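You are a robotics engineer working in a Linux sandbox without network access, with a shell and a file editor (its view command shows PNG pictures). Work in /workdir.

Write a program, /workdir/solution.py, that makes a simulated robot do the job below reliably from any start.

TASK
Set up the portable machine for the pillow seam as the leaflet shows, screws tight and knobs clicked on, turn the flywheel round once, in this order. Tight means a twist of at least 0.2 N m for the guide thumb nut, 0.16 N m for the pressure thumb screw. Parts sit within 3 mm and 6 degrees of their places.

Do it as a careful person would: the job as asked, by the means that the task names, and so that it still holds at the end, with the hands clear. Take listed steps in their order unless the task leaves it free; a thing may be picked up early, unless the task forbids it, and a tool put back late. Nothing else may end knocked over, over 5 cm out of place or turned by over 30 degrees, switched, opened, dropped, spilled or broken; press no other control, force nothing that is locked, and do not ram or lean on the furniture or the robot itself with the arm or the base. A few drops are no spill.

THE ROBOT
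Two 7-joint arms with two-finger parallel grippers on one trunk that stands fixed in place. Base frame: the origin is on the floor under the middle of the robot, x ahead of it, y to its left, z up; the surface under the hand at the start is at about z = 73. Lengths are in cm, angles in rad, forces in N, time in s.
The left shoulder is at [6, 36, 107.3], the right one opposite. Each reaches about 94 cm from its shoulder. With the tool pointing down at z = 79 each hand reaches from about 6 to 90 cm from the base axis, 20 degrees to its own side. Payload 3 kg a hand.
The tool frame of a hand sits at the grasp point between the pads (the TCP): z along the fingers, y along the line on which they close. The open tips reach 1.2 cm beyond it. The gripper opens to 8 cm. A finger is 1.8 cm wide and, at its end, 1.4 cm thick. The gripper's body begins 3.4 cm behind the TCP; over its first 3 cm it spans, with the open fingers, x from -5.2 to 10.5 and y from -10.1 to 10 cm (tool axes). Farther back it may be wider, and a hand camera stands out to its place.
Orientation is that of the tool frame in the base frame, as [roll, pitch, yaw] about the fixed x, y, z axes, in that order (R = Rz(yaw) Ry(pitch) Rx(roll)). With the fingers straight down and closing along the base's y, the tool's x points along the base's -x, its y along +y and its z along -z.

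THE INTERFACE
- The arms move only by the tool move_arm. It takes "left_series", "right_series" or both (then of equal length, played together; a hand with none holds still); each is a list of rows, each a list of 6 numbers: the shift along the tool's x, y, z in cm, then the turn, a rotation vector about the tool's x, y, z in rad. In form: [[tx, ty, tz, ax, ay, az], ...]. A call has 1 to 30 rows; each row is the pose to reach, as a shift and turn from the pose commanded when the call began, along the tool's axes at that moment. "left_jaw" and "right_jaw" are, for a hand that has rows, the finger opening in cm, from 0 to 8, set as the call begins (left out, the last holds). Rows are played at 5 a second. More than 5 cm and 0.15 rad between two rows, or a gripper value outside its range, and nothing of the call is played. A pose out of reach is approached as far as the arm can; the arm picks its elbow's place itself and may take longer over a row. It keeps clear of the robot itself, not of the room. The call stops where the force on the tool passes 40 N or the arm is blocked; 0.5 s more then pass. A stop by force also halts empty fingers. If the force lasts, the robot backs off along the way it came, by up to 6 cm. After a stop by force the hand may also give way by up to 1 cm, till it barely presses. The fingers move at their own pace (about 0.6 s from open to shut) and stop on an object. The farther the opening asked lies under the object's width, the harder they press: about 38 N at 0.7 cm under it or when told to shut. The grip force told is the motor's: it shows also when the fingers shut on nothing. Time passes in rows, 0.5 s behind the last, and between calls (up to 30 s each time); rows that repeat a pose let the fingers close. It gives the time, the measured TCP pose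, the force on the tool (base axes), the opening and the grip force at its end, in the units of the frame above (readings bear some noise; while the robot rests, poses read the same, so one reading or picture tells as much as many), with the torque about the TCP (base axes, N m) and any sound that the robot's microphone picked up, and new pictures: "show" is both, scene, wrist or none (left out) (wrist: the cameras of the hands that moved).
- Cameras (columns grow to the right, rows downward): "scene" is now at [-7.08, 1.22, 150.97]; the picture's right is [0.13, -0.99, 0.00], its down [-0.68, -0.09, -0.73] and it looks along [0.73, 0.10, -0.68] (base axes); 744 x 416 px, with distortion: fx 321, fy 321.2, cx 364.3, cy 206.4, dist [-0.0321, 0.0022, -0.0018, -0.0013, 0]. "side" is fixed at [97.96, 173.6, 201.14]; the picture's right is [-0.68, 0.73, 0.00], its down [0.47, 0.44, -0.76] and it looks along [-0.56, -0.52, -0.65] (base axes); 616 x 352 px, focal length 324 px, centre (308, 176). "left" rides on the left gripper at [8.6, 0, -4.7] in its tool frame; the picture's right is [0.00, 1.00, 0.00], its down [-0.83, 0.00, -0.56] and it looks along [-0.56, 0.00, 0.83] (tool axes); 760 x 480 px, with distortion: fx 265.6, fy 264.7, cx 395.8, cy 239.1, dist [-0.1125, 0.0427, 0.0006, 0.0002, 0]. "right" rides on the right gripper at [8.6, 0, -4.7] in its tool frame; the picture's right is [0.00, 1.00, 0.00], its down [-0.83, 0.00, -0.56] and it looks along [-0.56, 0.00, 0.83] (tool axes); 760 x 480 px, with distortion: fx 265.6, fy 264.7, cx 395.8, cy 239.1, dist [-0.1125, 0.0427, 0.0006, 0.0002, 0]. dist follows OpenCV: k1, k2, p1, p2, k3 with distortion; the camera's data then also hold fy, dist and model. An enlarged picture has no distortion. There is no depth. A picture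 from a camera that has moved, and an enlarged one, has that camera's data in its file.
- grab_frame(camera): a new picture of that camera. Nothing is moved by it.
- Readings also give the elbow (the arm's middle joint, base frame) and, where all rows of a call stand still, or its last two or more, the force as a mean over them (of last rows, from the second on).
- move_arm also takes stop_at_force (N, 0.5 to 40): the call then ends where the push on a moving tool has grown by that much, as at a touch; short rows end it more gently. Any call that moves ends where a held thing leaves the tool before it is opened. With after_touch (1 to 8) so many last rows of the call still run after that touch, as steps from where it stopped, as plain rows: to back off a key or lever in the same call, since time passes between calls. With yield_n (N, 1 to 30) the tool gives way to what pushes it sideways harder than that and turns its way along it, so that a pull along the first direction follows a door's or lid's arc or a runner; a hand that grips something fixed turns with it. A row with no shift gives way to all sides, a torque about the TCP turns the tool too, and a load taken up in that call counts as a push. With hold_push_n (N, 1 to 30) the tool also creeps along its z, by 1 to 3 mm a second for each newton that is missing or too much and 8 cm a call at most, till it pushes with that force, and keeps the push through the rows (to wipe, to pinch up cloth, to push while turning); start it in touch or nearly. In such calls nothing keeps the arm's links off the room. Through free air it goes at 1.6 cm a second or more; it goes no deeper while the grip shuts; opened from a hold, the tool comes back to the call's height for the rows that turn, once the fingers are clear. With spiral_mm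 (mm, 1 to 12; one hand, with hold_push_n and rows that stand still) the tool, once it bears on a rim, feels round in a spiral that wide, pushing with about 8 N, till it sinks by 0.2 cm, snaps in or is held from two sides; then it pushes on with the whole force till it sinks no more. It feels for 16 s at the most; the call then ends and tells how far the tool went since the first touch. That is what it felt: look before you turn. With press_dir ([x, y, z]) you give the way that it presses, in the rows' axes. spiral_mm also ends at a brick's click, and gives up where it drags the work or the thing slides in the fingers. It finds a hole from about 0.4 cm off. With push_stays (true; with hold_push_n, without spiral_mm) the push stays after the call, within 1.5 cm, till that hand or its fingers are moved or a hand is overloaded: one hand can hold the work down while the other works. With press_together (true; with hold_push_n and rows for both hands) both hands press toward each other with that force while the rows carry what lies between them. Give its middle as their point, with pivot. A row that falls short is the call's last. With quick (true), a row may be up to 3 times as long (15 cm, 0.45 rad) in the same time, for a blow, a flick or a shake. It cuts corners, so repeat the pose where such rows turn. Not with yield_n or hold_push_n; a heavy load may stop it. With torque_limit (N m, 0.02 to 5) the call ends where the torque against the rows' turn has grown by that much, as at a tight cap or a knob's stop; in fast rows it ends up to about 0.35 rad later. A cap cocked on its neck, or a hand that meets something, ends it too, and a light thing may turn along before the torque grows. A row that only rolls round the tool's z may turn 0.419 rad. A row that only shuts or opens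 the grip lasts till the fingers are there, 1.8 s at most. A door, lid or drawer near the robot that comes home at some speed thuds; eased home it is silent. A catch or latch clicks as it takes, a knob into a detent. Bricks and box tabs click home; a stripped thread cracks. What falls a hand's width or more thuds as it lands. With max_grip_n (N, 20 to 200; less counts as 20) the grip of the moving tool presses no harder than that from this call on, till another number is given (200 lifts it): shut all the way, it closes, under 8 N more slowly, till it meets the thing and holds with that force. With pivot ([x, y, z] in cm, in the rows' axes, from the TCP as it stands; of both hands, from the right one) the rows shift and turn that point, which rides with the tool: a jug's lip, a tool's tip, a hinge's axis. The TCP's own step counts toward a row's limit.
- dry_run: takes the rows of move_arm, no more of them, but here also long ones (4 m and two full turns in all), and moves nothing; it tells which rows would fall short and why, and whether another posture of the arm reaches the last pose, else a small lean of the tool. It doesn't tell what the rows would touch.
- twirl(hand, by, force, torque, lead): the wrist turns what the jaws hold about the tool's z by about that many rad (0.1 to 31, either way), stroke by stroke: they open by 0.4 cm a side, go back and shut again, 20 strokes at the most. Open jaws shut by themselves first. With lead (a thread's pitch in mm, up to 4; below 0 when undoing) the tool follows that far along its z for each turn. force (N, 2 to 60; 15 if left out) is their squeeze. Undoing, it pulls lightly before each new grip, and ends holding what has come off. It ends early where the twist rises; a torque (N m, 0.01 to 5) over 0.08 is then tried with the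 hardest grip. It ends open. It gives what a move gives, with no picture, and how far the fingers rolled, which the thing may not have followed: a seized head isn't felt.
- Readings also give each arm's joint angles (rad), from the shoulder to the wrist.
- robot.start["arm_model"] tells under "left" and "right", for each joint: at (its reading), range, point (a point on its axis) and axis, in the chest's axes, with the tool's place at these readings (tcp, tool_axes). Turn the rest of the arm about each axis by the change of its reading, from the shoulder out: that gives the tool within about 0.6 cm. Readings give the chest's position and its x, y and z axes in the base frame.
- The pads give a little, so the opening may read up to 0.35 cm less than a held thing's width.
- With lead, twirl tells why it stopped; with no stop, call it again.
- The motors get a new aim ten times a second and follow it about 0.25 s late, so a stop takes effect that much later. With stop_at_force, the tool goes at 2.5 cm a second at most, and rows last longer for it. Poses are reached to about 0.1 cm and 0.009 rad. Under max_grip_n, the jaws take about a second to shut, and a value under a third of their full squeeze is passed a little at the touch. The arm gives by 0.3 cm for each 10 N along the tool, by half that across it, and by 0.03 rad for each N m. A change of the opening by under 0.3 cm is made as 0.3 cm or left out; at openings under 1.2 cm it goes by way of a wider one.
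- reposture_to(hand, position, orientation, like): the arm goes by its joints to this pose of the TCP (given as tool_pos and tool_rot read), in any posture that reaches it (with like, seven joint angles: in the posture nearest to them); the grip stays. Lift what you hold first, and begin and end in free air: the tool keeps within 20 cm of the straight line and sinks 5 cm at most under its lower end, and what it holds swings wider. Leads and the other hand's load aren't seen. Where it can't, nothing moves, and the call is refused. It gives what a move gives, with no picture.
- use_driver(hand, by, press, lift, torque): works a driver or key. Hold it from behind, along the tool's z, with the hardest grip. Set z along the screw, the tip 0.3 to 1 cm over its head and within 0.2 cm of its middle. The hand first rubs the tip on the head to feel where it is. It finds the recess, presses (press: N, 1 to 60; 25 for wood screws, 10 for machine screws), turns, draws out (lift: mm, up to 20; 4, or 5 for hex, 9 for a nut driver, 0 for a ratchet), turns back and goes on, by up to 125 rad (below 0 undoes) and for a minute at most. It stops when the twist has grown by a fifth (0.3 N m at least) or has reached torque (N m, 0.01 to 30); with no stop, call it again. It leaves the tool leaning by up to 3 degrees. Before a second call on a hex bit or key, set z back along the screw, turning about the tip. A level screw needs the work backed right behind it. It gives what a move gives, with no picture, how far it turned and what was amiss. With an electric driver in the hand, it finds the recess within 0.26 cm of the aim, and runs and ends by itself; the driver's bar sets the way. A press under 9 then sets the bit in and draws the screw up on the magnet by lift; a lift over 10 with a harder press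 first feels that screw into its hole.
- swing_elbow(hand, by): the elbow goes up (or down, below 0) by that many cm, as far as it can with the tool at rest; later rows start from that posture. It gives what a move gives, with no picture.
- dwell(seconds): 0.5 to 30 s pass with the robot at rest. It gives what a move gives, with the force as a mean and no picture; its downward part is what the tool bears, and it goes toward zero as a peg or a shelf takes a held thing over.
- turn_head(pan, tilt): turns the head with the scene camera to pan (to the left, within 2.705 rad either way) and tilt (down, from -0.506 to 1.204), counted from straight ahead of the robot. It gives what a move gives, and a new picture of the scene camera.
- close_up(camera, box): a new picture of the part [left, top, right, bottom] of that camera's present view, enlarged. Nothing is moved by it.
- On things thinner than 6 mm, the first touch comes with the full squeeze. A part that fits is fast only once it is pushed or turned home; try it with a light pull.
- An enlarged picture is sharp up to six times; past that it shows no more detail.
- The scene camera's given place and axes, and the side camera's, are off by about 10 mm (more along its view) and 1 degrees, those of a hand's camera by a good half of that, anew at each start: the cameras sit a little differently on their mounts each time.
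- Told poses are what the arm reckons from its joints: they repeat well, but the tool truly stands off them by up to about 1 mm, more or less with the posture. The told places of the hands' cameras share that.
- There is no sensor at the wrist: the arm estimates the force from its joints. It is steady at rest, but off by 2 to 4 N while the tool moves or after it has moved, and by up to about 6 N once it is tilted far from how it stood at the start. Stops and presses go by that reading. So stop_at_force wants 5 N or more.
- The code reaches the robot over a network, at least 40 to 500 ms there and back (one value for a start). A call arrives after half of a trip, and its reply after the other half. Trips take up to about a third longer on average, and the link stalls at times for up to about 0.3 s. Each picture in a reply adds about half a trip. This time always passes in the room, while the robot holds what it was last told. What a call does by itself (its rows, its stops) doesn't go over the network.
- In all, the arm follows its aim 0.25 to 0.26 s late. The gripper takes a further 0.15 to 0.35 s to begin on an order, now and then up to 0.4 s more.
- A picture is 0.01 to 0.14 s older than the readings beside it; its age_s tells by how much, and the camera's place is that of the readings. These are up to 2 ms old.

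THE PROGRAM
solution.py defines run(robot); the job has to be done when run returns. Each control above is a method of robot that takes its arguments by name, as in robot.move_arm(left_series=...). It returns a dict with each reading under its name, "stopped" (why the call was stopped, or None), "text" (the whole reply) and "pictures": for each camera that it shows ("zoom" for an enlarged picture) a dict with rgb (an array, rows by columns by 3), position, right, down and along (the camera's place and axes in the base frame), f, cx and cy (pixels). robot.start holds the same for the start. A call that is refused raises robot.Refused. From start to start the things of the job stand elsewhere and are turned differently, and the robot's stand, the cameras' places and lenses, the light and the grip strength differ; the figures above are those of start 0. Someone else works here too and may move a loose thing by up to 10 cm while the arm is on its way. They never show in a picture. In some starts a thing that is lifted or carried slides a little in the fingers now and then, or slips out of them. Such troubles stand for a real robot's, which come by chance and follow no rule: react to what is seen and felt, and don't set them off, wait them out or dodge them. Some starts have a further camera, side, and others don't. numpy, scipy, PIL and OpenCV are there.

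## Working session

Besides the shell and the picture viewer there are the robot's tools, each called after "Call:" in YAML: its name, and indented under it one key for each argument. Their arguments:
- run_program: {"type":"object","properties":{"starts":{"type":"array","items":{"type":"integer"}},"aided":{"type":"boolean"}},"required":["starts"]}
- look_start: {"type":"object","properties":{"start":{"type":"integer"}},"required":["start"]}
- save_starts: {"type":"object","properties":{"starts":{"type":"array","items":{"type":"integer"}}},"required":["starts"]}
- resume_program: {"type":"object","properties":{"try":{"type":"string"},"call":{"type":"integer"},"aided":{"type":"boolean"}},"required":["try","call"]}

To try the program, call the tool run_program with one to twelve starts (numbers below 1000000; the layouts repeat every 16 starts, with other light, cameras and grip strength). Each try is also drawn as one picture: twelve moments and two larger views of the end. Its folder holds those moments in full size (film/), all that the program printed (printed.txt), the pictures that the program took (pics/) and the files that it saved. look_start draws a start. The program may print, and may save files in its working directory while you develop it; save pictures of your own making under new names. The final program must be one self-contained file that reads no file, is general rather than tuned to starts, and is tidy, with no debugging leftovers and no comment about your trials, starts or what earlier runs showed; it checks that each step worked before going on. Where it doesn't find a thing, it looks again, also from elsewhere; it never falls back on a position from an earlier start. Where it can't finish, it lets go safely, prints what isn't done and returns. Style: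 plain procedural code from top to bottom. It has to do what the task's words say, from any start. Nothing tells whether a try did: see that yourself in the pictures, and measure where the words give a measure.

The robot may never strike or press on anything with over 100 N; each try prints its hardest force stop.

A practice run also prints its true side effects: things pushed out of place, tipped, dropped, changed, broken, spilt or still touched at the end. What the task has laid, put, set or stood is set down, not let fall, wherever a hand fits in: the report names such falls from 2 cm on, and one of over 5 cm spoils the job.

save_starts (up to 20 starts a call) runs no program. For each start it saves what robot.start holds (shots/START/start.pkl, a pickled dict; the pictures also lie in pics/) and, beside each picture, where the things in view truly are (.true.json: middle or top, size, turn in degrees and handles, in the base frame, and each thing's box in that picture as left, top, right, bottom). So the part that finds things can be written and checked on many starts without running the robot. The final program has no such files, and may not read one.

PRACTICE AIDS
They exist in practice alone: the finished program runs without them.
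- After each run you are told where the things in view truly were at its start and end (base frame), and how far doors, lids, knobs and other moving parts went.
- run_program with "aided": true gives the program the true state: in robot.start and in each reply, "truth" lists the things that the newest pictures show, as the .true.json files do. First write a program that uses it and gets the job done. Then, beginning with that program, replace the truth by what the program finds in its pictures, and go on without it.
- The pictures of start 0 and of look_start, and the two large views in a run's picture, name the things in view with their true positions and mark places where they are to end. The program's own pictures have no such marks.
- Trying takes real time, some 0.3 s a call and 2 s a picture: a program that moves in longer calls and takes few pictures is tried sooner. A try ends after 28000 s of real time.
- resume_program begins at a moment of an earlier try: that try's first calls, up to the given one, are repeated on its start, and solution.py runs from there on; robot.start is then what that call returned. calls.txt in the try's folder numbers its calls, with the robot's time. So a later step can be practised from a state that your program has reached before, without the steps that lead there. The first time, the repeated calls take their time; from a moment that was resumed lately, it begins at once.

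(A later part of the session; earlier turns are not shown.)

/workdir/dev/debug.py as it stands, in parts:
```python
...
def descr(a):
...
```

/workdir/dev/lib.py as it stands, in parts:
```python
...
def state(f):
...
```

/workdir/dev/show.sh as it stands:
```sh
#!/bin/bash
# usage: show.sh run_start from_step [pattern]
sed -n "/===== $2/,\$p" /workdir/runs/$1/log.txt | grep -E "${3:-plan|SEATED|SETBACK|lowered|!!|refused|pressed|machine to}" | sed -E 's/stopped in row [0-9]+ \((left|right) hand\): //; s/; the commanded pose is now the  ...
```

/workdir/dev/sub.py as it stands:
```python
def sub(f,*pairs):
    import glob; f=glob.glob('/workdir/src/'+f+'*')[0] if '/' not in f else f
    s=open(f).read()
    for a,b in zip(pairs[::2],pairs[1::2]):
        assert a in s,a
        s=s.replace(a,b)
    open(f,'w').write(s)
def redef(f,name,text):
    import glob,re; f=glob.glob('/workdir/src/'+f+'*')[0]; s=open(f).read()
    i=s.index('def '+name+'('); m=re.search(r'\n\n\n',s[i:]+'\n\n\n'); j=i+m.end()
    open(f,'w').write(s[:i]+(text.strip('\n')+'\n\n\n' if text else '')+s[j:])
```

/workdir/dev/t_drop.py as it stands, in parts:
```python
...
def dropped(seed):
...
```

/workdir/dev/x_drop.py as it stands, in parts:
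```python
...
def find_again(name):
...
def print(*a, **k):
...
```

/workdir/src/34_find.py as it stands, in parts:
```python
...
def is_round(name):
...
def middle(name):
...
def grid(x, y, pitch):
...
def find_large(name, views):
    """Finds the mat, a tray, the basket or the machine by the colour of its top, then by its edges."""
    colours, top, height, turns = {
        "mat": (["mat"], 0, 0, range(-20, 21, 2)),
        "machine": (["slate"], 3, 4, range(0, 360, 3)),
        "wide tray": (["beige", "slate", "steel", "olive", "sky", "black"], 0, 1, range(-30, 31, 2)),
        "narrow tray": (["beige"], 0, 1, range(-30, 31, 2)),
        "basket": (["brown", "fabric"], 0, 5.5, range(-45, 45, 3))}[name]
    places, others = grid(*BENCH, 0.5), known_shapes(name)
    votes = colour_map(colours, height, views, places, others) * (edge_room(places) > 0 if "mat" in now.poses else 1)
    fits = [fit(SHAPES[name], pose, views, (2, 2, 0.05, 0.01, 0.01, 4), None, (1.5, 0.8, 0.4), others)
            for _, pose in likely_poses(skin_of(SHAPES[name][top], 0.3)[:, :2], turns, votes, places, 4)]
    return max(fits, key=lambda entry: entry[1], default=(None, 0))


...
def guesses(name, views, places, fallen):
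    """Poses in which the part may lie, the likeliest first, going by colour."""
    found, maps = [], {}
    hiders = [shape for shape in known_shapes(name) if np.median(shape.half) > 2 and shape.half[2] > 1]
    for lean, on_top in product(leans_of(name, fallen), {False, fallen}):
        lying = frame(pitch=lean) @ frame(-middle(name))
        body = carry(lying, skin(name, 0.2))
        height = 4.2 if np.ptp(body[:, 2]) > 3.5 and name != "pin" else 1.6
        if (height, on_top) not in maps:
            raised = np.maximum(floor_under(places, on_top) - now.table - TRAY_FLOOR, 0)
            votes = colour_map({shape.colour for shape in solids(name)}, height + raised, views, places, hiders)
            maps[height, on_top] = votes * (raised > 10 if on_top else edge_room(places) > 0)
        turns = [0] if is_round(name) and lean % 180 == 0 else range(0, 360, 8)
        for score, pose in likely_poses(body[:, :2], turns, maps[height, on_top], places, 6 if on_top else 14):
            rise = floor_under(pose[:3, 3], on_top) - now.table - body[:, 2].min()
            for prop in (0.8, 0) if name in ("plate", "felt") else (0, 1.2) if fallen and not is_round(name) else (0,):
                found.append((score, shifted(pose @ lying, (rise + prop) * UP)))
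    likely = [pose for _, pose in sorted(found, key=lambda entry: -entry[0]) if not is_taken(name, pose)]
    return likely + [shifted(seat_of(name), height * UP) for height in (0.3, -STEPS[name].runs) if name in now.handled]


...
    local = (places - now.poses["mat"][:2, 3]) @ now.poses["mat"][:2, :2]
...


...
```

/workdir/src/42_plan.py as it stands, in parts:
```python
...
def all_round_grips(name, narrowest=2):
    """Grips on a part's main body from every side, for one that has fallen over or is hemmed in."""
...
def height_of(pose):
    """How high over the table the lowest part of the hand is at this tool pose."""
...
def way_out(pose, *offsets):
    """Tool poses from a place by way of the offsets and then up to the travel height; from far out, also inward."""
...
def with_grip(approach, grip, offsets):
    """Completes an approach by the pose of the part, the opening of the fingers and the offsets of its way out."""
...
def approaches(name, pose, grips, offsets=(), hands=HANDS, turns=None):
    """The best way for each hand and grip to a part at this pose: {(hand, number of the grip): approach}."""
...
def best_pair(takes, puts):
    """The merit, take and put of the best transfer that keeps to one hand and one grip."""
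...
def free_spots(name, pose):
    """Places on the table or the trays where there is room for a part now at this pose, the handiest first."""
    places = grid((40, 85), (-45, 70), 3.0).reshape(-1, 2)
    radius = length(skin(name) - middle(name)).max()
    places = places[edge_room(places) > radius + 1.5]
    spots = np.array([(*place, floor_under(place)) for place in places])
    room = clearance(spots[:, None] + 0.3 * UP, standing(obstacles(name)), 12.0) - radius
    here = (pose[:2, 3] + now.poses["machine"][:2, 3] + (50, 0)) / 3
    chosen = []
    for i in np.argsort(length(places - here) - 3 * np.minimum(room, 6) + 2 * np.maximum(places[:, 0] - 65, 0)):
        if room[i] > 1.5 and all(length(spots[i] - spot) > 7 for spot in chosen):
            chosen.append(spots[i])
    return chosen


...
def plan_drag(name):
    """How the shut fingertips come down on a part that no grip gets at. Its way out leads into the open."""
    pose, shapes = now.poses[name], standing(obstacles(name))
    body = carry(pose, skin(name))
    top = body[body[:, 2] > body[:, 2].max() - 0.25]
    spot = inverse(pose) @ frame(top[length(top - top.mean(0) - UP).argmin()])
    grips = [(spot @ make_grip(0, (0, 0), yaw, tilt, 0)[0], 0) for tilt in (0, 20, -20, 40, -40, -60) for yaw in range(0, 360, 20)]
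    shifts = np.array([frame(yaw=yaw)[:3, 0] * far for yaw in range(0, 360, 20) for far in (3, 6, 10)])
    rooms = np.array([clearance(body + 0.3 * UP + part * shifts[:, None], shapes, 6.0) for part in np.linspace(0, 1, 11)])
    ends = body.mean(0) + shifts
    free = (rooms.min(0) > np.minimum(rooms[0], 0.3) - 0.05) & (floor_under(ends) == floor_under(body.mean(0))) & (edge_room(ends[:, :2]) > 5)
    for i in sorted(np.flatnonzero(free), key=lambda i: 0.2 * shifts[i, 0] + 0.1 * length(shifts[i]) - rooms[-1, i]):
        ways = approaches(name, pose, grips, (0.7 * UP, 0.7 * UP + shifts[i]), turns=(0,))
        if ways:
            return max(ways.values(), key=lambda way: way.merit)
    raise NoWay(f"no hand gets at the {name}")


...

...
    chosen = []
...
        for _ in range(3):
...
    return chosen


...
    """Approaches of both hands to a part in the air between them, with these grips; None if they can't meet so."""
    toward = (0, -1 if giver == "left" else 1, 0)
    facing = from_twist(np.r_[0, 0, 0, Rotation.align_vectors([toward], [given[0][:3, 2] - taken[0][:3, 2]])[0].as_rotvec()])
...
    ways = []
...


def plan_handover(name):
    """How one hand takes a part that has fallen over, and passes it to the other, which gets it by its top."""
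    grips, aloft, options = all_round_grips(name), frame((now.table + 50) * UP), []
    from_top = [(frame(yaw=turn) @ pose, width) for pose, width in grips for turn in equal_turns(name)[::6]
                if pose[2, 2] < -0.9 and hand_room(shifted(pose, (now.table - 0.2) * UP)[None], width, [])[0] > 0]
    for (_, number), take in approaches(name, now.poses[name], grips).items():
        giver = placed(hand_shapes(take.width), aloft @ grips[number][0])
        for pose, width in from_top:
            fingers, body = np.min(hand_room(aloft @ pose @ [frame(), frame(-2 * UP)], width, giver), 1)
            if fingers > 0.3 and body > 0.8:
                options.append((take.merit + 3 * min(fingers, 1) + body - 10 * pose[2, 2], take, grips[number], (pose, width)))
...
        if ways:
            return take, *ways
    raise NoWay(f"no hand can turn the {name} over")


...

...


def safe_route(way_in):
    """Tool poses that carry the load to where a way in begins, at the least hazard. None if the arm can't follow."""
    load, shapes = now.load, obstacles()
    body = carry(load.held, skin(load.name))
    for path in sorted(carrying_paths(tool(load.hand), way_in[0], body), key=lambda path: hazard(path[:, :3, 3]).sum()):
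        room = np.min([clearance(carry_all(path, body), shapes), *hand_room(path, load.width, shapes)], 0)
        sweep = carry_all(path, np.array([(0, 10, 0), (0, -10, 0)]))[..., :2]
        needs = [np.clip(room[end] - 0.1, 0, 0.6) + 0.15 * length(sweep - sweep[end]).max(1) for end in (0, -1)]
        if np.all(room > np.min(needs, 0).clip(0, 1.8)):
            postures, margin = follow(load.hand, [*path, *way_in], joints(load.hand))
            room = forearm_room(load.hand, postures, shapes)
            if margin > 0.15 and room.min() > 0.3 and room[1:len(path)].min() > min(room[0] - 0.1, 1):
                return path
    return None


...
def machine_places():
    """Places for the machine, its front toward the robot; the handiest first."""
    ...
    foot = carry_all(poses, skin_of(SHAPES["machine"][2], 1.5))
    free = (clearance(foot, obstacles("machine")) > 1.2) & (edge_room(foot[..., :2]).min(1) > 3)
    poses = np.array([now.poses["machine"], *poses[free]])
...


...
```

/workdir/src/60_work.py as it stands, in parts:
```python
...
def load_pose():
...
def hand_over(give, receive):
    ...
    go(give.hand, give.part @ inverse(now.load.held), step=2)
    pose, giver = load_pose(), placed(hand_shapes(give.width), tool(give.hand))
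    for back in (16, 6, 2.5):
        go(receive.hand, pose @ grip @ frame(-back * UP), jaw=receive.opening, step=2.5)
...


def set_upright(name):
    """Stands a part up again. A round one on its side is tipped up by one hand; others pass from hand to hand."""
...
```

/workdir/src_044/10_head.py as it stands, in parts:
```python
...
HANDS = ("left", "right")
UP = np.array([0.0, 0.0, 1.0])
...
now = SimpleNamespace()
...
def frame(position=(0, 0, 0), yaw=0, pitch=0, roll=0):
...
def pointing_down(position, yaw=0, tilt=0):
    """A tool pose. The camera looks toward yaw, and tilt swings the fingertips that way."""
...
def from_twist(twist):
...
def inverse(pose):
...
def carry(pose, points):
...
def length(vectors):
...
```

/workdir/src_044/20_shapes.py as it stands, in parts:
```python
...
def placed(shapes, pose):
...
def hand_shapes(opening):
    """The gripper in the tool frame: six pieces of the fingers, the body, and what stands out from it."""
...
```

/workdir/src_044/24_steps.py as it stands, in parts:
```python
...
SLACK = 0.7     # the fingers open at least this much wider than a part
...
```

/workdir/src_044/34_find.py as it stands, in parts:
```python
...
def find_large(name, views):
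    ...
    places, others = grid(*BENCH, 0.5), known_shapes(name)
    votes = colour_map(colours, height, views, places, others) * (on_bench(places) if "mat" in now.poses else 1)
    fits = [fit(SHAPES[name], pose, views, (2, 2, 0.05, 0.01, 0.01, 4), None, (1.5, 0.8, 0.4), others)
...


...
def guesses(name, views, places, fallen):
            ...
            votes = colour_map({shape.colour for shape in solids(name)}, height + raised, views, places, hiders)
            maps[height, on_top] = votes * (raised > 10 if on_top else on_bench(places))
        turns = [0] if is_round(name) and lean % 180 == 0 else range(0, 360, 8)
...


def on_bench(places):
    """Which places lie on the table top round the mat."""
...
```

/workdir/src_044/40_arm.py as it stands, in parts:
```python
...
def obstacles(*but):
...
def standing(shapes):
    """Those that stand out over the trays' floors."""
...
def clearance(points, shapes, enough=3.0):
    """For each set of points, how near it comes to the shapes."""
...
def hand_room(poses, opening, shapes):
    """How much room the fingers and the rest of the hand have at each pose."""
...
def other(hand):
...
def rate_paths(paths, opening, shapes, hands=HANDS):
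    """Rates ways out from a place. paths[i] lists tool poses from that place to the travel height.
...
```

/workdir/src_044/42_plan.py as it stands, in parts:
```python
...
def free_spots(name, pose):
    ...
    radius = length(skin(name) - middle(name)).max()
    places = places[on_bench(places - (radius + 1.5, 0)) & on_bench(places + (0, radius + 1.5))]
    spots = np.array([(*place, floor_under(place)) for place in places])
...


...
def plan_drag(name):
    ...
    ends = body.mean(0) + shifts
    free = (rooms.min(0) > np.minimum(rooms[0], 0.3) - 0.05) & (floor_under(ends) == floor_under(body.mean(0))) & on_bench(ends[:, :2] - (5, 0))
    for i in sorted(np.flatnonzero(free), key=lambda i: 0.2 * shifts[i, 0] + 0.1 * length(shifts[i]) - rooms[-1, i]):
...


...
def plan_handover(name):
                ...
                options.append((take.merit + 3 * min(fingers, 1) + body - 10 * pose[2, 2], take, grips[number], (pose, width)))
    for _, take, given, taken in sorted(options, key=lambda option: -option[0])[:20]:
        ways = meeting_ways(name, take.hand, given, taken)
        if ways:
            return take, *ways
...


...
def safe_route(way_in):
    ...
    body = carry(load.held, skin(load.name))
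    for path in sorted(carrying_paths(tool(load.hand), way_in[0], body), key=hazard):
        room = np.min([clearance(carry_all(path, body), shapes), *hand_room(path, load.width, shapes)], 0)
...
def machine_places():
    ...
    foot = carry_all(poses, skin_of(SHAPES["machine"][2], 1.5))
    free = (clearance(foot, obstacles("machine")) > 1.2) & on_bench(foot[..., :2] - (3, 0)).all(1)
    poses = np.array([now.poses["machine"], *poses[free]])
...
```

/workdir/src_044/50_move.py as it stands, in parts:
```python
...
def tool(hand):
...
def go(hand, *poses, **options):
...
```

```bash
cd /workdir && python3 - <<'EOF'
exec(open('dev/sub.py').read())
redef('34','on_bench','''def edge_room(places):
    """How far each place lies inside the edge of the table top round the mat."""
    local = (places - now.poses["mat"][:2, 3]) @ now.poses["mat"][:2, :2]
    return np.minimum(local - (-24.3, -78), (35, 55) - local).min(-1)
''')
sub('34','(on_bench(places) if "mat" in now.poses else 1)','(edge_room(places) > 0 if "mat" in now.poses else 1)',
 'if on_top else on_bench(places))','if on_top else edge_room(places) > 0)')
sub('42','places[on_bench(places - (radius + 1.5, 0)) & on_bench(places + (0, radius + 1.5))]','places[edge_room(places) > radius + 1.5]',
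 '& on_bench(ends[:, :2] - (5, 0))','& (edge_room(ends[:, :2]) > 5)',
 'on_bench(foot[..., :2] - (3, 0)).all(1)','(edge_room(foot[..., :2]).min(1) > 3)')
redef('42','hazard','''def hazard(points):
    """How bad a fall from each point would be: from high up, over or behind the machine, or by the table's edge."""
    (x, y, z), edge = carry(inverse(now.poses["machine"]), points).T, edge_room(points[:, :2])
    return z + 30 * (abs(x) < 25) * (y > -10) + 5 * np.maximum(6 + z / 2 - edge, 0) + 70 * (edge < 2)
''')
sub('42','key=hazard):','key=lambda path: hazard(path[:, :3, 3]).sum()):')
redef('42','meeting_ways','''def meeting_spots():
    """Places in the open where the hands may meet, some at each height, with their hazards."""
    chosen = []
    for height in (11, 19, 29, 38):
        spots = np.insert(grid((46, 72), (-25, 36), 3.0).reshape(-1, 2), 2, now.table + height, 1)
        spots = spots[clearance(spots[:, None], standing(obstacles()), 12.0) > 9]
        spots = spots[np.max([length(spots - now.arms[hand].points[0]) for hand in HANDS], 0) < 80]
        for _ in range(3):
            if len(spots):
                costs = hazard(spots) + 0.1 * length(spots[:, :2] - (50, 0))
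                chosen.append((spots[costs.argmin()], costs.min()))
                spots = spots[length(spots - chosen[-1][0]) > 10]
    return chosen


def meeting_ways(name, spot, giver, given, taken):
    """Approaches of both hands to a part in the air between them, with these grips; None if they can't meet so."""
    toward = (0, -1 if giver == "left" else 1, 0)
    facing = from_twist(np.r_[0, 0, 0, Rotation.align_vectors([toward], [given[0][:3, 2] - taken[0][:3, 2]])[0].as_rotvec()])
    poses = {number: frame(spot, yaw, spin) @ facing
             for number, (yaw, spin) in enumerate(product((0, 25, -25, 50, -50), range(0, 360, 30)))}
    ways = []
    for hand, grip in ((giver, given), (other(giver), taken)):
        paths = np.reshape([way_out(pose @ grip[0], -16 * (pose @ grip[0])[:3, 2]) for pose in poses.values()], (-1, 6, 4, 4))
        ways.append({list(poses)[way.number]: with_grip(way, grip, (-16 * way.tool[:3, 2],))
                     for way in rate_paths(paths, grip[1] + SLACK, obstacles(name), [hand])})
        poses = {number: poses[number] for number in ways[-1]}
    return best_pair(*ways)[1:] if poses else None
''')
sub('42','''    for _, take, given, taken in sorted(options, key=lambda option: -option[0])[:20]:
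        ways = meeting_ways(name, take.hand, given, taken)
''','''    options = product(sorted(options, key=lambda option: -option[0])[:20], meeting_spots())
    for (_, take, given, taken), (spot, _) in sorted(options, key=lambda option: option[1][1] - 4 * option[0][0]):
        ways = meeting_ways(name, spot, take.hand, given, taken)
''')
EOF
sed -i 's/if on_bench(q) and/if edge_room(q)>0 and/' dev/t_drop.py
cat > dev/t_meet.py <<'EOF'
__name__='x'; exec(open('/workdir/dev/t_drop.py').read())
n=0
for seed in range(int(sys.argv[1]),9999):
    R,name,lean=dropped(seed)
    if name=='pin' or not(lean==180 or lean==90 and not is_round(name)): continue
    t=time.time()
    try:
        a,g,r=plan_handover(name); p=g.part[:3,3]
        print(seed,R[-3:],name,lean,'edge %.0f h %.0f m %.0f,%.0f haz %.0f'%(edge_room(p[:2]),p[2]-73,*carry(inverse(now.poses['machine']),p)[:2],hazard(p[None])[0]),'old %.0f'%hazard(np.array([[48,5,93.]]))[0],descr(g),descr(r),'%.0fs'%(time.time()-t),flush=True)
    except NoWay: print(seed,R[-3:],name,lean,'NoWay',len(approaches(name,now.poses[name],all_round_grips(name))),len(meeting_spots()),'%.0fs'%(time.time()-t),flush=True)
    n+=1
    if n>=int(sys.argv[2]): break
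EOF
timeout 500 python3 dev/t_meet.py 0 14 > /tmp/o1 2>&1 & timeout 500 python3 dev/t_meet.py 300 14 > /tmp/o2 2>&1; wait; cat /tmp/o1 /tmp/o2
```

```text
4 153 guide 180 edge 8 h 11 m 11,-15 haz 30 old 196 l(61,-1) y90 t-80 m7.6 r(61,-2) y-101 t-86 m7.6 3s
5 152 nut 180 edge 13 h 19 m 21,-10 haz 33 old 171 l(61,-19) y115 t-90 m7.6 r(62,-20) y-65 t-90 m7.5 3s
15 158 case 180 edge 14 h 11 m 19,-14 haz 11 old 50 l(52,-1) y45 t-45 m5.7 r(52,-2) y-90 t-90 m7.3 2s
21 134 extension 180 edge 4 h 11 m -8,-14 haz 50 old 171 l(50,14) y-115 t85 m6.3 r(52,11) y-115 t-85 m6.3 9s
23 128 tension knob 180 edge 12 h 11 m 20,-20 haz 11 old 76 r(55,-1) y-90 t-85 m5.4 l(55,1) y96 t-87 m7.6 4s
37 131 width knob 180 NoWay 0 12 1s
47 129 plate 180 edge 10 h 11 m -18,-13 haz 20 old 172 l(59,20) y65 t-85 m5.4 r(56,20) y-115 t-85 m6.0 4s
50 154 nut 180 edge 14 h 11 m -12,-15 haz 11 old 51 l(52,17) y59 t-88 m6.5 r(51,15) y65 t85 m6.0 7s
62 144 plate 180 NoWay 0 12 0s
63 144 cover 180 edge 12 h 11 m 20,-19 haz 11 old 75 l(55,-1) y-90 t90 m6.3 r(55,-2) y-90 t-90 m6.3 5s
64 145 guide 180 edge 7 h 11 m -19,-11 haz 35 old 171 l(56,17) y-140 t75 m7.3 r(55,16) y-161 t-75 m6.9 2s
66 158 extension 180 edge 14 h 11 m 19,-14 haz 11 old 51 l(52,-2) y-90 t90 m6.7 r(52,-4) y-90 t-90 m5.9 6s
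74 131 cap 180 edge 14 h 11 m 13,-14 haz 11 old 50 r(52,2) y-90 t-75 m6.9 l(52,4) y-0 t0 m7.4 2s
77 129 plate 180 edge 13 h 19 m -19,-10 haz 33 old 172 l(63,21) y65 t-80 m6.8 r(59,19) y65 t80 m5.5 1s
300 128 case 180 edge 12 h 11 m 20,-19 haz 11 old 76 l(55,-1) y-90 t90 m6.3 r(55,-2) y-90 t-90 m6.3 4s
302 155 plate 180 edge 12 h 11 m 7,-18 haz 11 old 76 l(56,0) y115 t-90 m6.2 r(54,-3) y115 t90 m6.6 1s
304 154 guide 180 edge 14 h 11 m -9,-14 haz 11 old 51 l(53,15) y-115 t85 m6.3 r(52,13) y-105 t-81 m7.6 3s
305 135 nut 180 edge 14 h 11 m 12,-20 haz 11 old 51 r(52,-1) y90 t75 m7.1 l(52,1) y-118 t66 m6.7 3s
308 151 tension knob 180 edge 14 h 11 m 11,-20 haz 11 old 51 r(52,-1) y-90 t-75 m7.6 l(52,1) y62 t-66 m7.6 5s
314 144 cap 180 edge 12 h 11 m 20,-20 haz 11 old 75 r(55,-1) y-90 t-80 m5.9 l(55,1) y102 t-84 m7.6 3s
315 152 case 180 edge 13 h 19 m 21,-10 haz 33 old 171 r(61,-19) y90 t65 m7.5 l(61,-17) y133 t-54 m6.5 1s
318 130 cover 180 edge 14 h 11 m 1,-17 haz 11 old 51 l(52,-1) y90 t-90 m7.5 r(52,-2) y90 t90 m4.7 2s
320 134 nut 180 edge 4 h 11 m -8,-14 haz 50 old 171 r(52,14) y65 t75 m6.3 l(53,16) y155 t-0 m4.7 3s
321 136 extension 90 edge 10 h 11 m 20,-14 haz 20 old 171 l(55,-18) y163 t-16 m6.9 r(60,-22) y143 t24 m7.1 11s
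330 145 case 180 edge 7 h 11 m -20,-11 haz 34 old 171 r(55,17) y-122 t-84 m3.3 l(55,18) y70 t-90 m7.7 3s
333 134 cover 180 NoWay 0 12 1s
338 148 tension knob 180 edge 12 h 11 m 25,-9 haz 11 old 77 l(55,-10) y115 t-90 m6.2 r(56,-11) y-65 t-90 m6.1 5s
351 151 extension 90 edge 14 h 11 m 12,-20 haz 11 old 51 l(51,-0) y-165 t28 m7.1 r(54,-4) y129 t49 m7.5 7s
```

```bash
cd /workdir && sed -i 's/product((0, 25, -25, 50, -50), range(0, 360, 30))/product((0, 25, -25), range(0, 360, 30))/' src/42_plan.py && cat dev/x_drop.py && cat > dev/x_flip.py <<'EOF'

_mount = mount
FLIPPED = set()
def mount(name):
    """practice: lays the part on its head first, so that the handover is exercised"""
    if name not in FLIPPED and name in ("width knob", "screw", "cap", "cover", "guide", "case"):
        FLIPPED.add(name)
        if is_round(name):
            now.poses[name] = now.poses[name] @ frame(2 * middle(name), pitch=180)
            set_upright(name); find_again(name)
    return _mount(name)
EOF
python3 dev/build.py --state runs/044_start172/state_widthknob.pkl --stop "spare bobbin" --extra dev/x_flip.py
```

```text
# ---- practice only: lets every part go once on its way, to exercise the recovery
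DROPPED = set(); RNG = []
_carry_to = carry_to
def carry_to(approach, height):
    name, hand = now.load.name, approach.hand
    if not RNG: RNG.append(np.random.default_rng(int(now.poses["mat"][0, 3] * 1e4)))
    if name in DROPPED or now.done_stages[-1] == "machine": return _carry_to(approach, height)
    withdraw(hand); offsets = (0 * UP, *approach.offsets)
    route = safe_route([shifted(approach.tool, offset) for offset in (offsets[-1] + height * UP, *offsets[::-1])])
    if route is None or (not approach.offsets and RNG[0].random() < 0.5): return _carry_to(approach, height)
    DROPPED.add(name); k = RNG[0].integers(1, len(route))
    go(hand, *route[:k], step=2.6)
    move(hand, *route[k:k + 4], step=2.6, jaw=now.load.opening)
    log("DROP", name, k, len(route), carry(inverse(now.poses["machine"]), route[min(k + 1, len(route) - 1), :3, 3]).round(), "->", (np.array(on_machine(name).split("]")[0][1:].split(), float) + STEPS[name].seat).round(1), on_machine(name).split("]")[1])
    raise Setback("dropped")
_carry_out, _find_again, FINDS = carry_out, find_again, []
def find_again(name):
    FINDS.append(name)
    if FINDS.count(name) > 5: raise Setback("given up")
    return _find_again(name)
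def print(*a, **k):
    if "file" in k: __import__("builtins").print(*a, **k)
NEEDS = {"bobbin": "case", "cover": "plate", "nut": "guide", "felt": "pin", "spool": "felt", "cap": "spool"}
def carry_out(task):
    if task == "flywheel" or NEEDS.get(task, "") not in ("", *now.fitted): return True
    if not _carry_out(task): log("FAILED", task, on_machine(task))
    return True
def tighten_nut(hand): STEPS["nut"].runs = 0
def tighten_screw(hand): STEPS["screw"].runs = 0
resume at call 658
```

Call:
resume_program:
  try: "044_start172"
  call: 658
  aided: true

```text
start 172: the program ran to its end; ended at 2282 s after 399 calls; force stops 0; side effects: none; picture: runs/045_start172/film.png
truly, at the start (base frame, cm): portable machine middle [64.7, 17.9, 84.2], turned 147.0 degrees; bobbin case middle [51.3, 43.1, 74.4], turned -89.0 degrees; wound bobbin middle [62.5, 49.2, 74.3], turned 32.0 degrees; throat plate middle [60.8, 43.8, 74.7], turned -89.0 degrees; bobbin cover middle [51.0, 54.8, 74.5], turned -89.0 degrees; half-inch edge guide middle [72.1, 44.5, 74.3], turned -89.0 degrees; bed extension middle [68.4, 54.5, 75.6], turned -89.0 degrees; spool felt middle [66.8, -13.5, 74.7], turned -90.0 degrees; top spool middle [57.6, -19.0, 75.9], turned 28.0 degrees; spare bobbin middle [69.2, -22.4, 74.3], turned -7.0 degrees; guide thumb nut middle [56.8, 53.7, 74.4], turned -89.0 degrees; pressure thumb screw middle [74.2, -21.5, 74.5], turned -90.0 degrees; tension knob middle [52.0, -16.6, 74.5], turned 139.0 degrees; width knob middle [79.8, -5.9, 73.8], turned 112.0 degrees; spool holder pin middle [62.9, -19.0, 74.5], turned 3.0 degrees; spool cap middle [47.1, -4.3, 73.6], turned -118.0 degrees
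truly, at the end (base frame, cm): portable machine middle [66.2, 19.1, 84.2], turned -88.0 degrees; throat plate middle [64.4, 28.5, 78.4], turned -88.0 degrees; bobbin cover middle [62.7, 28.3, 79.0], turned -88.0 degrees; half-inch edge guide middle [63.3, 24.2, 78.8], turned -85.0 degrees; bed extension middle [65.7, 34.9, 76.3], turned -88.0 degrees; spool felt middle [67.6, -16.2, 74.7], turned -88.0 degrees; top spool middle [58.6, -21.7, 75.9], turned 21.0 degrees; spare bobbin middle [70.3, -25.3, 74.3], turned -5.0 degrees; guide thumb nut middle [61.2, 22.3, 79.9], turned -44.0 degrees; pressure thumb screw middle [67.8, 29.1, 94.4], turned 71.0 degrees; tension knob middle [68.0, 23.3, 94.3], turned 153.0 degrees; width knob middle [68.2, 17.3, 94.3], turned -144.0 degrees; spool holder pin middle [64.1, -23.0, 74.5], turned -70.0 degrees; spool cap middle [46.2, -2.1, 73.6], turned -87.0 degrees; flywheel middle [68.7, 0.0, 89.8], turned to -0.0 degrees (shut 0.0, open 360.0); portable needle bar middle [67.7, 28.6, 89.1], slid to -0.01 (shut -3.0, open 0.2)
truly, parts that move: flywheel turns from 0 (shut) to 360 (open) degrees: -0 at the start, -0 to -0 on the way, -0 at the end; portable needle bar slides from -30 (shut) to 2 (open) mm: -0.1 at the start, -0.1 to -0.1 on the way, -0.1 at the end
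tension knob: the tension knob is not where it was
screw: the screw is not where it was
screw: stopped in row 13 (left hand): the held thing left the tool
```

```bash
cd /workdir && W=190 dev/show.sh 045_start172 width "plan|SETBACK|offered|both|found|!!|SHIFT|MOVED|swing|refused|SEATED|seen 0.[0-3]" ; python3 dev/build.py --state runs/044_start169/state_widthknob.pkl --stop "tension knob" --extra dev/x_flip.py
```

```text
[659 1363s] plan over width knob r(80,-7) y60 t30 m1.2 r(55,-4) y-65 t-75 m7.4 l(54,-2) y87 t-66 m7.6
[675 1399s] reposture refused [-0. 0.58 0.44 1.44 0.14 0.78 -0.81] [-0.31 0.58 0.39 1.47 0.93 1.86 1.56]
[682 1418s] offered 0.30 [-0.33 -0.3 0.08] ERR [-0.36 -0.45 0.16] tilt 77/102
[684 1421s] offered 0.31 [-0.41 -0.22 0.11] ERR [-0.43 -0.38 0.19] tilt 77/102
[686 1423s] offered 0.33 [-0.61 -0.17 0.15] ERR [-0.65 -0.26 0.25] tilt 76/102
[688 1428s] both [-1.2, 1.3, -3.5] [1.3, 1.1, 0.5]
[702 1464s] swing off [0.606, 0.005, -0.232, 2.028, 0.096, 1.351, 0.344] [0.34 0.01 0.03 2.02 0.1 1.35 0.34] None
[717 1474s] found width knob 0.87 ERR [0.08 0.06 0.12] tilt 180/180
[717 1474s] plan over width knob l(53,9) y0 t0 m7.5 l(55,-4) y115 t-90 m5.9 r(56,-5) y115 t90 m5.2
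[734 1522s] offered 0.87 [0.19 -0.19 0.19] ERR [0.1 -0.24 -0.01] tilt 90/89
[735 1524s] SHIFT felt [-0.7 5.3 0.] since 734 move_arm hands 15 12
[735 1524s] SHIFT spool [-1.6 7. 0.] since 734 move_arm hands 11 9
[735 1524s] SHIFT spare bobbin [-2.6 4.7 0.] since 734 move_arm hands 20 14
[735 1524s] SHIFT screw [-2.5 3.7 0.] since 734 move_arm hands 24 18
[735 1524s] SHIFT tension knob [-1. 8.5 0.] since 734 move_arm hands 11 12
[735 1524s] SHIFT pin [-1.8 4.9 0.] since 734 move_arm hands 15 10
[735 1524s] SHIFT cap [-0.9 2.2 0.] since 734 move_arm hands 14 18
[736 1524s] offered 0.88 [0.15 -0.09 0.21] ERR [0.09 -0.14 0.03] tilt 90/89
[738 1526s] offered 0.60 [0.15 -0.1 0.22] ERR [0.09 -0.13 0.03] tilt 90/89
[740 1531s] both [-4.8, 1.2, -3.4] [3.0, 2.8, -0.7]
[743 1541s] SHIFT felt [1.4 -8.1 0.] since 742 move_arm hands 34 11
[743 1541s] SHIFT spool [2.5 -10.5 0.] since 742 move_arm hands 35 9
[743 1541s] SHIFT spare bobbin [3.7 -7.7 0.] since 742 move_arm hands 43 13
[743 1541s] SHIFT screw [3.7 -6.4 0.] since 742 move_arm hands 45 16
[743 1541s] SHIFT tension knob [1.9 -11.9 0.] since 742 move_arm hands 32 13
[743 1541s] SHIFT pin [3. -9.1 0.] since 742 move_arm hands 38 10
[755 1575s] swing off [0.272, 0.082, 0.206, 1.937, 0.101, 1.356, 0.445] [0.43 0.08 0.05 1.93 0.12 1.36 0.43] None
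[770 1586s] found width knob 0.92 ERR [0.07 0.08 0.07] tilt 0/0
[770 1586s] plan width knob l(52,3) y0 t0 m7.9 l(68,18) y-13 t0 m7.4 True
[800 1642s] !! move_arm snap []
[806 1650s] SEATED width knob 0.90 [-0.03 -0.05 0.12 0.31 -0.11 -0.] true [-0.03 0.04 -0.] yaw -56 tilt 0
[807 1652s] plan tension knob r(52,-17) y0 t-0 m7.6 r(49,21) y32 t0 m8.2 False
[811 1663s] seen 0.09 [-0.01 -0.43 0.] ERR [-0.76 2.58 -0.01] tilt 0/0
[811 1663s] SETBACK the tension knob is not where it was
[828 1679s] found tension knob 0.94 ERR [0.09 -0.1 -0.02] tilt 0/0
[828 1679s] plan tension knob r(53,-20) y15 t0 m7.3 r(49,21) y32 t0 m8.2 False
[848 1723s] plan tension knob l(49,21) y-13 t0 m8.3 l(68,23) y-13 t0 m7.4 True
[881 1787s] !! move_arm snap []
[887 1795s] SEATED tension knob 0.88 [0. 0.03 0. 0.56 0.06 0.] true [-0.03 0.05 -0.] yaw 241 tilt 0
[888 1797s] plan over screw r(74,-22) y45 t-0 m7.8 r(55,-4) y-65 t-90 m6.6 l(54,-2) y115 t-90 m5.7
[892 1810s] seen 0.16 [0.01 -0.37 -0.01] ERR [-0.97 2.13 0.01] tilt 180/0
[892 1810s] SETBACK the screw is not where it was
[909 1826s] found screw 0.83 ERR [0.1 -0.14 0.06] tilt 0/0
[909 1826s] plan screw r(75,-24) y-0 t-0 m6.7 r(52,6) y2 t0 m8.0 False
[927 1865s] plan screw l(52,6) y2 t0 m8.0 l(68,29) y-13 t0 m8.3 True
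[931 1877s] swing off [0.459, 0.007, 0.12, 2.066, -0.005, 1.068, 0.614] [0.61 0.01 -0.03 2.06 0. 1.07 0.61] None
[944 1901s] SETBACK the held thing left the tool
[955 1914s] swing off [0.087, -0.023, 0.178, 2.059, 0.077, 1.356, 0.239] [0.35 -0.02 -0.08 2.06 0.07 1.36 0.24] None
[962 1918s] found screw 0.84 ERR [0.09 0.04 -0.09] tilt 180/180
[962 1918s] plan over screw l(51,22) y-18 t-0 m8.3 l(55,-4) y115 t-90 m5.9 r(56,-6) y-65 t-90 m6.5
[981 1986s] offered 0.93 [0.15 -0.08 0.03] ERR [0.07 -0.13 -0.02] tilt 90/90
[983 1989s] offered 0.95 [0.12 -0.03 0.] ERR [0.04 -0.07 -0.04] tilt 89/90
[985 1990s] offered 0.95 [0.13 -0.04 -0.] ERR [0.05 -0.08 -0.04] tilt 89/90
[987 1996s] both [-3.1, 3.2, -2.3] [0.7, 1.3, -0.9]
[1002 2038s] swing off [0.262, 0.084, 0.218, 1.936, 0.103, 1.358, 0.452] [0.43 0.08 0.05 1.93 0.12 1.36 0.43] None
[1017 2047s] found screw 0.80 ERR [0.06 0.12 0.07] tilt 0/0
[1017 2047s] plan screw l(52,3) y-4 t0 m8.0 l(68,29) y17 t-0 m8.2 True
[1051 2273s] !! stop twirl the twist at the wrist rose to the torque asked for
[1056 2282s] SEATED screw 0.87 [0.02 0.02 -0.05 0.34 -0.35 -0.] true [-0.04 0.05 -0.78] yaw 159 tilt 0
resume at call 564
```

```bash
cd /workdir && cat > /tmp/a.py <<'EOF'
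exec(open('dev/lib.py').read())
state('runs/044_start172/state_widthknob.pkl')
T=pointing_down((56,-5,now.table+11),115,90)
P=np.array([T@frame(-b*UP) for b in range(0,17,2)]); print(height_of(T),hand_room(P,4,obstacles('width knob'))[1])
EOF
python3 /tmp/a.py; python3 - <<'EOF'
exec(open('dev/sub.py').read())
redef('42','meeting_ways','''def meeting_ways(name, spot, giver, given, taken):
    """Approaches of both hands to a part in the air between them, with these grips; None if they can't meet so."""
    toward = (0, -1 if giver == "left" else 1, 0)
    facing = from_twist(np.r_[0, 0, 0, Rotation.align_vectors([toward], [given[0][:3, 2] - taken[0][:3, 2]])[0].as_rotvec()])
    turns, ways = list(product((0, 25, -25), range(0, 360, 30))), []
    for hand, grip in ((giver, given), (other(giver), taken)):
        tools = [frame(spot, *turn) @ facing @ grip[0] for turn in turns]
        paths = np.array([way_out(at, *np.outer((-3, -6, -9, -12, -16), at[:3, 2])) for at in tools])
        ways.append({turns[way.number]: with_grip(way, grip, (-16 * way.tool[:3, 2],))
                     for way in rate_paths(paths, grip[1] + SLACK, obstacles(name), [hand])
                     if np.min(hand_room(paths[way.number], 8, obstacles(name))) > 2})
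        turns = list(ways[-1])
        if not turns:
            return None
    return best_pair(*ways)[1:]
''')
sub('42','for height in (11, 19, 29, 38):','for height in (13, 20, 29, 38):')
sub('60','''    pose, giver = load_pose(), placed(hand_shapes(give.width), tool(give.hand))
''','''    go(receive.hand, *way_out(now.way_back[receive.hand][0])[:0:-1])
    pose, giver = load_pose(), placed(hand_shapes(give.width), tool(give.hand))
''')
EOF
timeout 500 python3 dev/t_meet.py 0 14 > /tmp/o1 2>&1 & timeout 500 python3 dev/t_meet.py 300 14 > /tmp/o2 2>&1; wait; cat /tmp/o1 /tmp/o2 | cut -c1-130
```

```text
0.4000000000000057 [-0.22 -0.22 -0.22 -0.22 -0.22 -0.22 -0.22 -0.22 -0.22]
4 153 guide 180 edge 11 h 13 m 22,-12 haz 22 old 196 l(62,-13) y-90 t100 m7.5 r(62,-14) y-100 t-92 m7.6 5s
5 152 nut 180 edge 13 h 20 m 21,-10 haz 37 old 171 l(61,-19) y115 t-90 m7.6 r(62,-20) y-65 t-90 m7.5 11s
15 158 case 180 edge 14 h 13 m 19,-14 haz 13 old 50 l(52,-1) y90 t-90 m7.5 r(52,-2) y-90 t-90 m7.3 3s
21 134 extension 180 edge 7 h 13 m -14,-12 haz 42 old 171 l(53,20) y-115 t85 m7.5 r(55,17) y-115 t-85 m6.0 7s
23 128 tension knob 180 edge 15 h 13 m 20,-17 haz 13 old 76 r(58,-1) y-65 t-85 m6.8 l(57,1) y121 t-87 m6.7 5s
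37 131 width knob 180 NoWay 0 12 1s
47 129 plate 180 edge 10 h 13 m -15,-12 haz 27 old 172 l(59,17) y65 t-85 m7.2 r(56,17) y65 t85 m5.3 9s
50 154 nut 180 edge 17 h 20 m -7,-11 haz 20 old 51 l(55,11) y71 t-93 m7.5 r(54,9) y65 t95 m6.8 31s
62 144 plate 180 NoWay 0 12 0s
63 144 cover 180 edge 15 h 13 m 20,-16 haz 13 old 75 l(58,-1) y90 t-90 m7.7 r(58,-2) y-90 t-90 m7.1 5s
64 145 guide 180 edge 7 h 13 m -17,-11 haz 42 old 171 l(57,13) y-115 t75 m7.7 r(57,12) y-69 t-46 m7.5 2s
66 158 extension 180 edge 14 h 13 m 19,-14 haz 13 old 51 l(54,-1) y115 t-90 m6.3 r(52,-4) y115 t90 m6.8 7s
74 131 cap 180 edge 14 h 13 m 16,-14 haz 13 old 50 r(52,-1) y-90 t-75 m7.6 l(52,1) y-0 t0 m7.8 3s
77 129 plate 180 edge 13 h 20 m -19,-10 haz 37 old 172 l(59,22) y65 t-80 m8.0 r(62,18) y-115 t-80 m6.1 2s
300 128 case 180 edge 15 h 13 m 20,-16 haz 13 old 76 l(58,-1) y90 t-90 m7.7 r(58,-2) y-90 t-90 m7.1 5s
302 155 plate 180 edge 15 h 13 m 19,-17 haz 13 old 76 l(58,-13) y115 t-90 m7.4 r(59,-14) y115 t90 m7.6 4s
304 154 guide 180 edge 14 h 13 m 2,-12 haz 13 old 51 l(51,3) y-85 t85 m7.1 r(51,1) y-45 t-40 m7.6 7s
305 135 nut 180 edge 14 h 13 m 12,-20 haz 13 old 51 r(52,-1) y90 t75 m7.4 l(52,1) y-118 t66 m7.1 4s
308 151 tension knob 180 edge 14 h 13 m 11,-20 haz 13 old 51 r(52,-1) y-90 t-75 m7.7 l(52,1) y62 t-66 m7.9 5s
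314 144 cap 180 edge 15 h 13 m 20,-17 haz 13 old 75 r(58,-1) y-90 t-80 m7.3 l(58,1) y102 t-84 m7.5 4s
315 152 case 180 edge 13 h 20 m 21,-10 haz 36 old 171 r(61,-19) y115 t65 m7.5 l(60,-18) y158 t-54 m5.6 9s
318 130 cover 180 edge 14 h 13 m 1,-17 haz 13 old 51 l(52,-1) y45 t-45 m7.6 r(52,-3) y90 t85 m7.3 5s
320 134 nut 180 edge 7 h 13 m -14,-12 haz 42 old 171 l(55,20) y65 t-80 m7.5 r(54,18) y-96 t-73 m7.7 5s
321 136 extension 90 edge 10 h 13 m 6,-11 haz 27 old 171 l(56,-5) y158 t-93 m5.9 r(58,-8) y-106 t-93 m7.1 12s
330 145 case 180 edge 7 h 13 m -17,-11 haz 41 old 171 l(55,14) y-115 t80 m7.7 r(55,13) y-96 t-73 m7.4 7s
333 134 cover 180 NoWay 0 12 1s
338 148 tension knob 180 edge 12 h 13 m 2,-13 haz 17 old 77 r(55,14) y59 t78 m6.7 l(56,16) y42 t-65 m7.3 27s
351 151 extension 90 edge 14 h 13 m 12,-20 haz 13 old 51 l(51,-0) y-165 t28 m6.8 r(54,-4) y129 t49 m7.5 7s
```

```bash
cd /workdir && python3 dev/build.py --final && wc -l solution.py && python3 - <<'EOF'
import ast,re,builtins
s=open('solution.py').read(); t=ast.parse(s)
defs=[n.name for n in t.body if isinstance(n,(ast.FunctionDef,ast.ClassDef))]
for n in t.body:
    if isinstance(n,ast.Assign): defs+=[x.id for g in n.targets for x in ast.walk(g) if isinstance(x,ast.Name)]
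    if isinstance(n,(ast.Import,ast.ImportFrom)): defs+=[a.asname or a.name for a in n.names]
used={x.id for x in ast.walk(t) if isinstance(x,ast.Name) and isinstance(x.ctx,ast.Load)}
print('unused',[d for d in defs if d not in used],'dups',{d for d in defs if defs.count(d)>1})
for f in t.body:
    if isinstance(f,ast.FunctionDef):
        st={x.id for x in ast.walk(f) if isinstance(x,ast.Name) and isinstance(x.ctx,ast.Store)}|{a.arg for a in ast.walk(f) if isinstance(a,ast.arg)}|{x.name for x in ast.walk(f) if isinstance(x,(ast.FunctionDef,ast.ExceptHandler)) and x.name}
        ld={x.id for x in ast.walk(f) if isinstance(x,ast.Name) and isinstance(x.ctx,ast.Load)}
        u=st-ld-{'_',f.name}; m=ld-st-set(defs)-set(dir(builtins))
        if (u and f.name!='step') or m: print(f.name,'unused',u,'undefined',m)
print([ (i+1,len(l)) for i,l in enumerate(s.splitlines()) if len(l)>130])
print(re.findall(r'.*(?:DEBUG|FINAL|log\(|truth|open\(|pickle).*',s))
EOF
grep -n "#" solution.py | cut -c1-170; sed -n '/^def block/,/^def hand_shapes/p' solution.py | head -5
```

```text
2162 solution.py
unused ['run', 'cKDTree'] dups set()
plan_transfer unused {'merit'} undefined set()
[(129, 131), (322, 133), (501, 143), (788, 137), (812, 132), (968, 132), (1125, 131), (1129, 142), (1144, 135), (1679, 134), (1759, 138)]
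['    red, green, blue = np.log(sample(view.image, project(view, points)).T.astype(np.float32) + 12)', '    glare = np.minimum(green, blue + 0.1) > np.log(255)', 'def bring_into_open(name):', '        bring_into_open(name)']
18:# What the program knows at present; run() fills it in.
30:# ---------------------------------------------------------------- poses
95:# ---------------------------------------------------------------- shapes
224:# The machine's frame has x toward the flywheel and y away from its front; every origin is the middle of the foot.
255:    "wall": [block((-120, 90), (-150, WALL), (0, 150), "white")],    # in the mat's frame
286:# Log ratios of red and blue to green and log brightness, against the table's wood; then how much each may vary.
312:    overview = 7 if any(away) else 3.5      # from this much higher the seat is looked at
335:STANDS = [(x, -4.8, 5.3) for x in (4, 7, 1.5)]    # places on the bed where the pin is stood up; the hand's camera hangs in front
337:                "guide", "bobbin", "pin", "nut", "screw")    # the plainest to see first
338:REVERSIBLE = ("bobbin", "spare bobbin", "felt", "spool")    # either end may be up
339:HANDLE = step(None, 6.18, (17.1,), (0, 12, -12), (4.5, 1.9), facing=0)    # the machine is carried by its arm
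340:# Where a part is tried on its seat, one after the other: toward the hand's camera, and sideways.
342:NUT_TURNS = 6    # the length of the nut's thread
343:TIGHT = {"nut": 0.2, "screw": 0.16}    # N m
344:HARDEST = 200   # no limit to the grip
345:GIVE = (0.015, 0.015, 0.028)    # how far the arm gives for each newton
346:SLACK = 0.7     # the fingers open at least this much wider than a part
347:STROKE = 93     # the flywheel is turned by this much with one grip
348:PARKED = {"left": (32, 64), "right": (36, -34)}    # where a hand waits while the other works
349:TRAVEL = 34     # the hands cross the table at this height
352:# ---------------------------------------------------------------- cameras
458:# ---------------------------------------------------------------- fitting shapes to pictures
523:# ---------------------------------------------------------------- finding things
525:BENCH = (25, 115), (-70, 95)     # the spans of x and y that are searched
526:FLAT = (0.6, 0.6, 0.2, 0.01, 0.01, 10)     # the doubt about a part whose lean is known
823:# ---------------------------------------------------------------- what the arms can reach
829:    low[3] = 0.5    # the elbow is straight there
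971:# ---------------------------------------------------------------- planning
1361:# ---------------------------------------------------------------- moving and looking
1585:# ---------------------------------------------------------------- handling
1921:    if name == "bobbin":    # the fingertips are in the well, where they have no room to open wide
2114:# ---------------------------------------------------------------- the job
def block(x, y, z, colour=None, bevel=0.0):
    """A box over the given spans, its edges rounded by bevel. Without a colour it is a hollow."""
    low, high = np.transpose([x, y, z])
    return SimpleNamespace(pose=frame((low + high) / 2), half=(high - low) / 2, round=False,
                           colour=colour, bevel=bevel)
```

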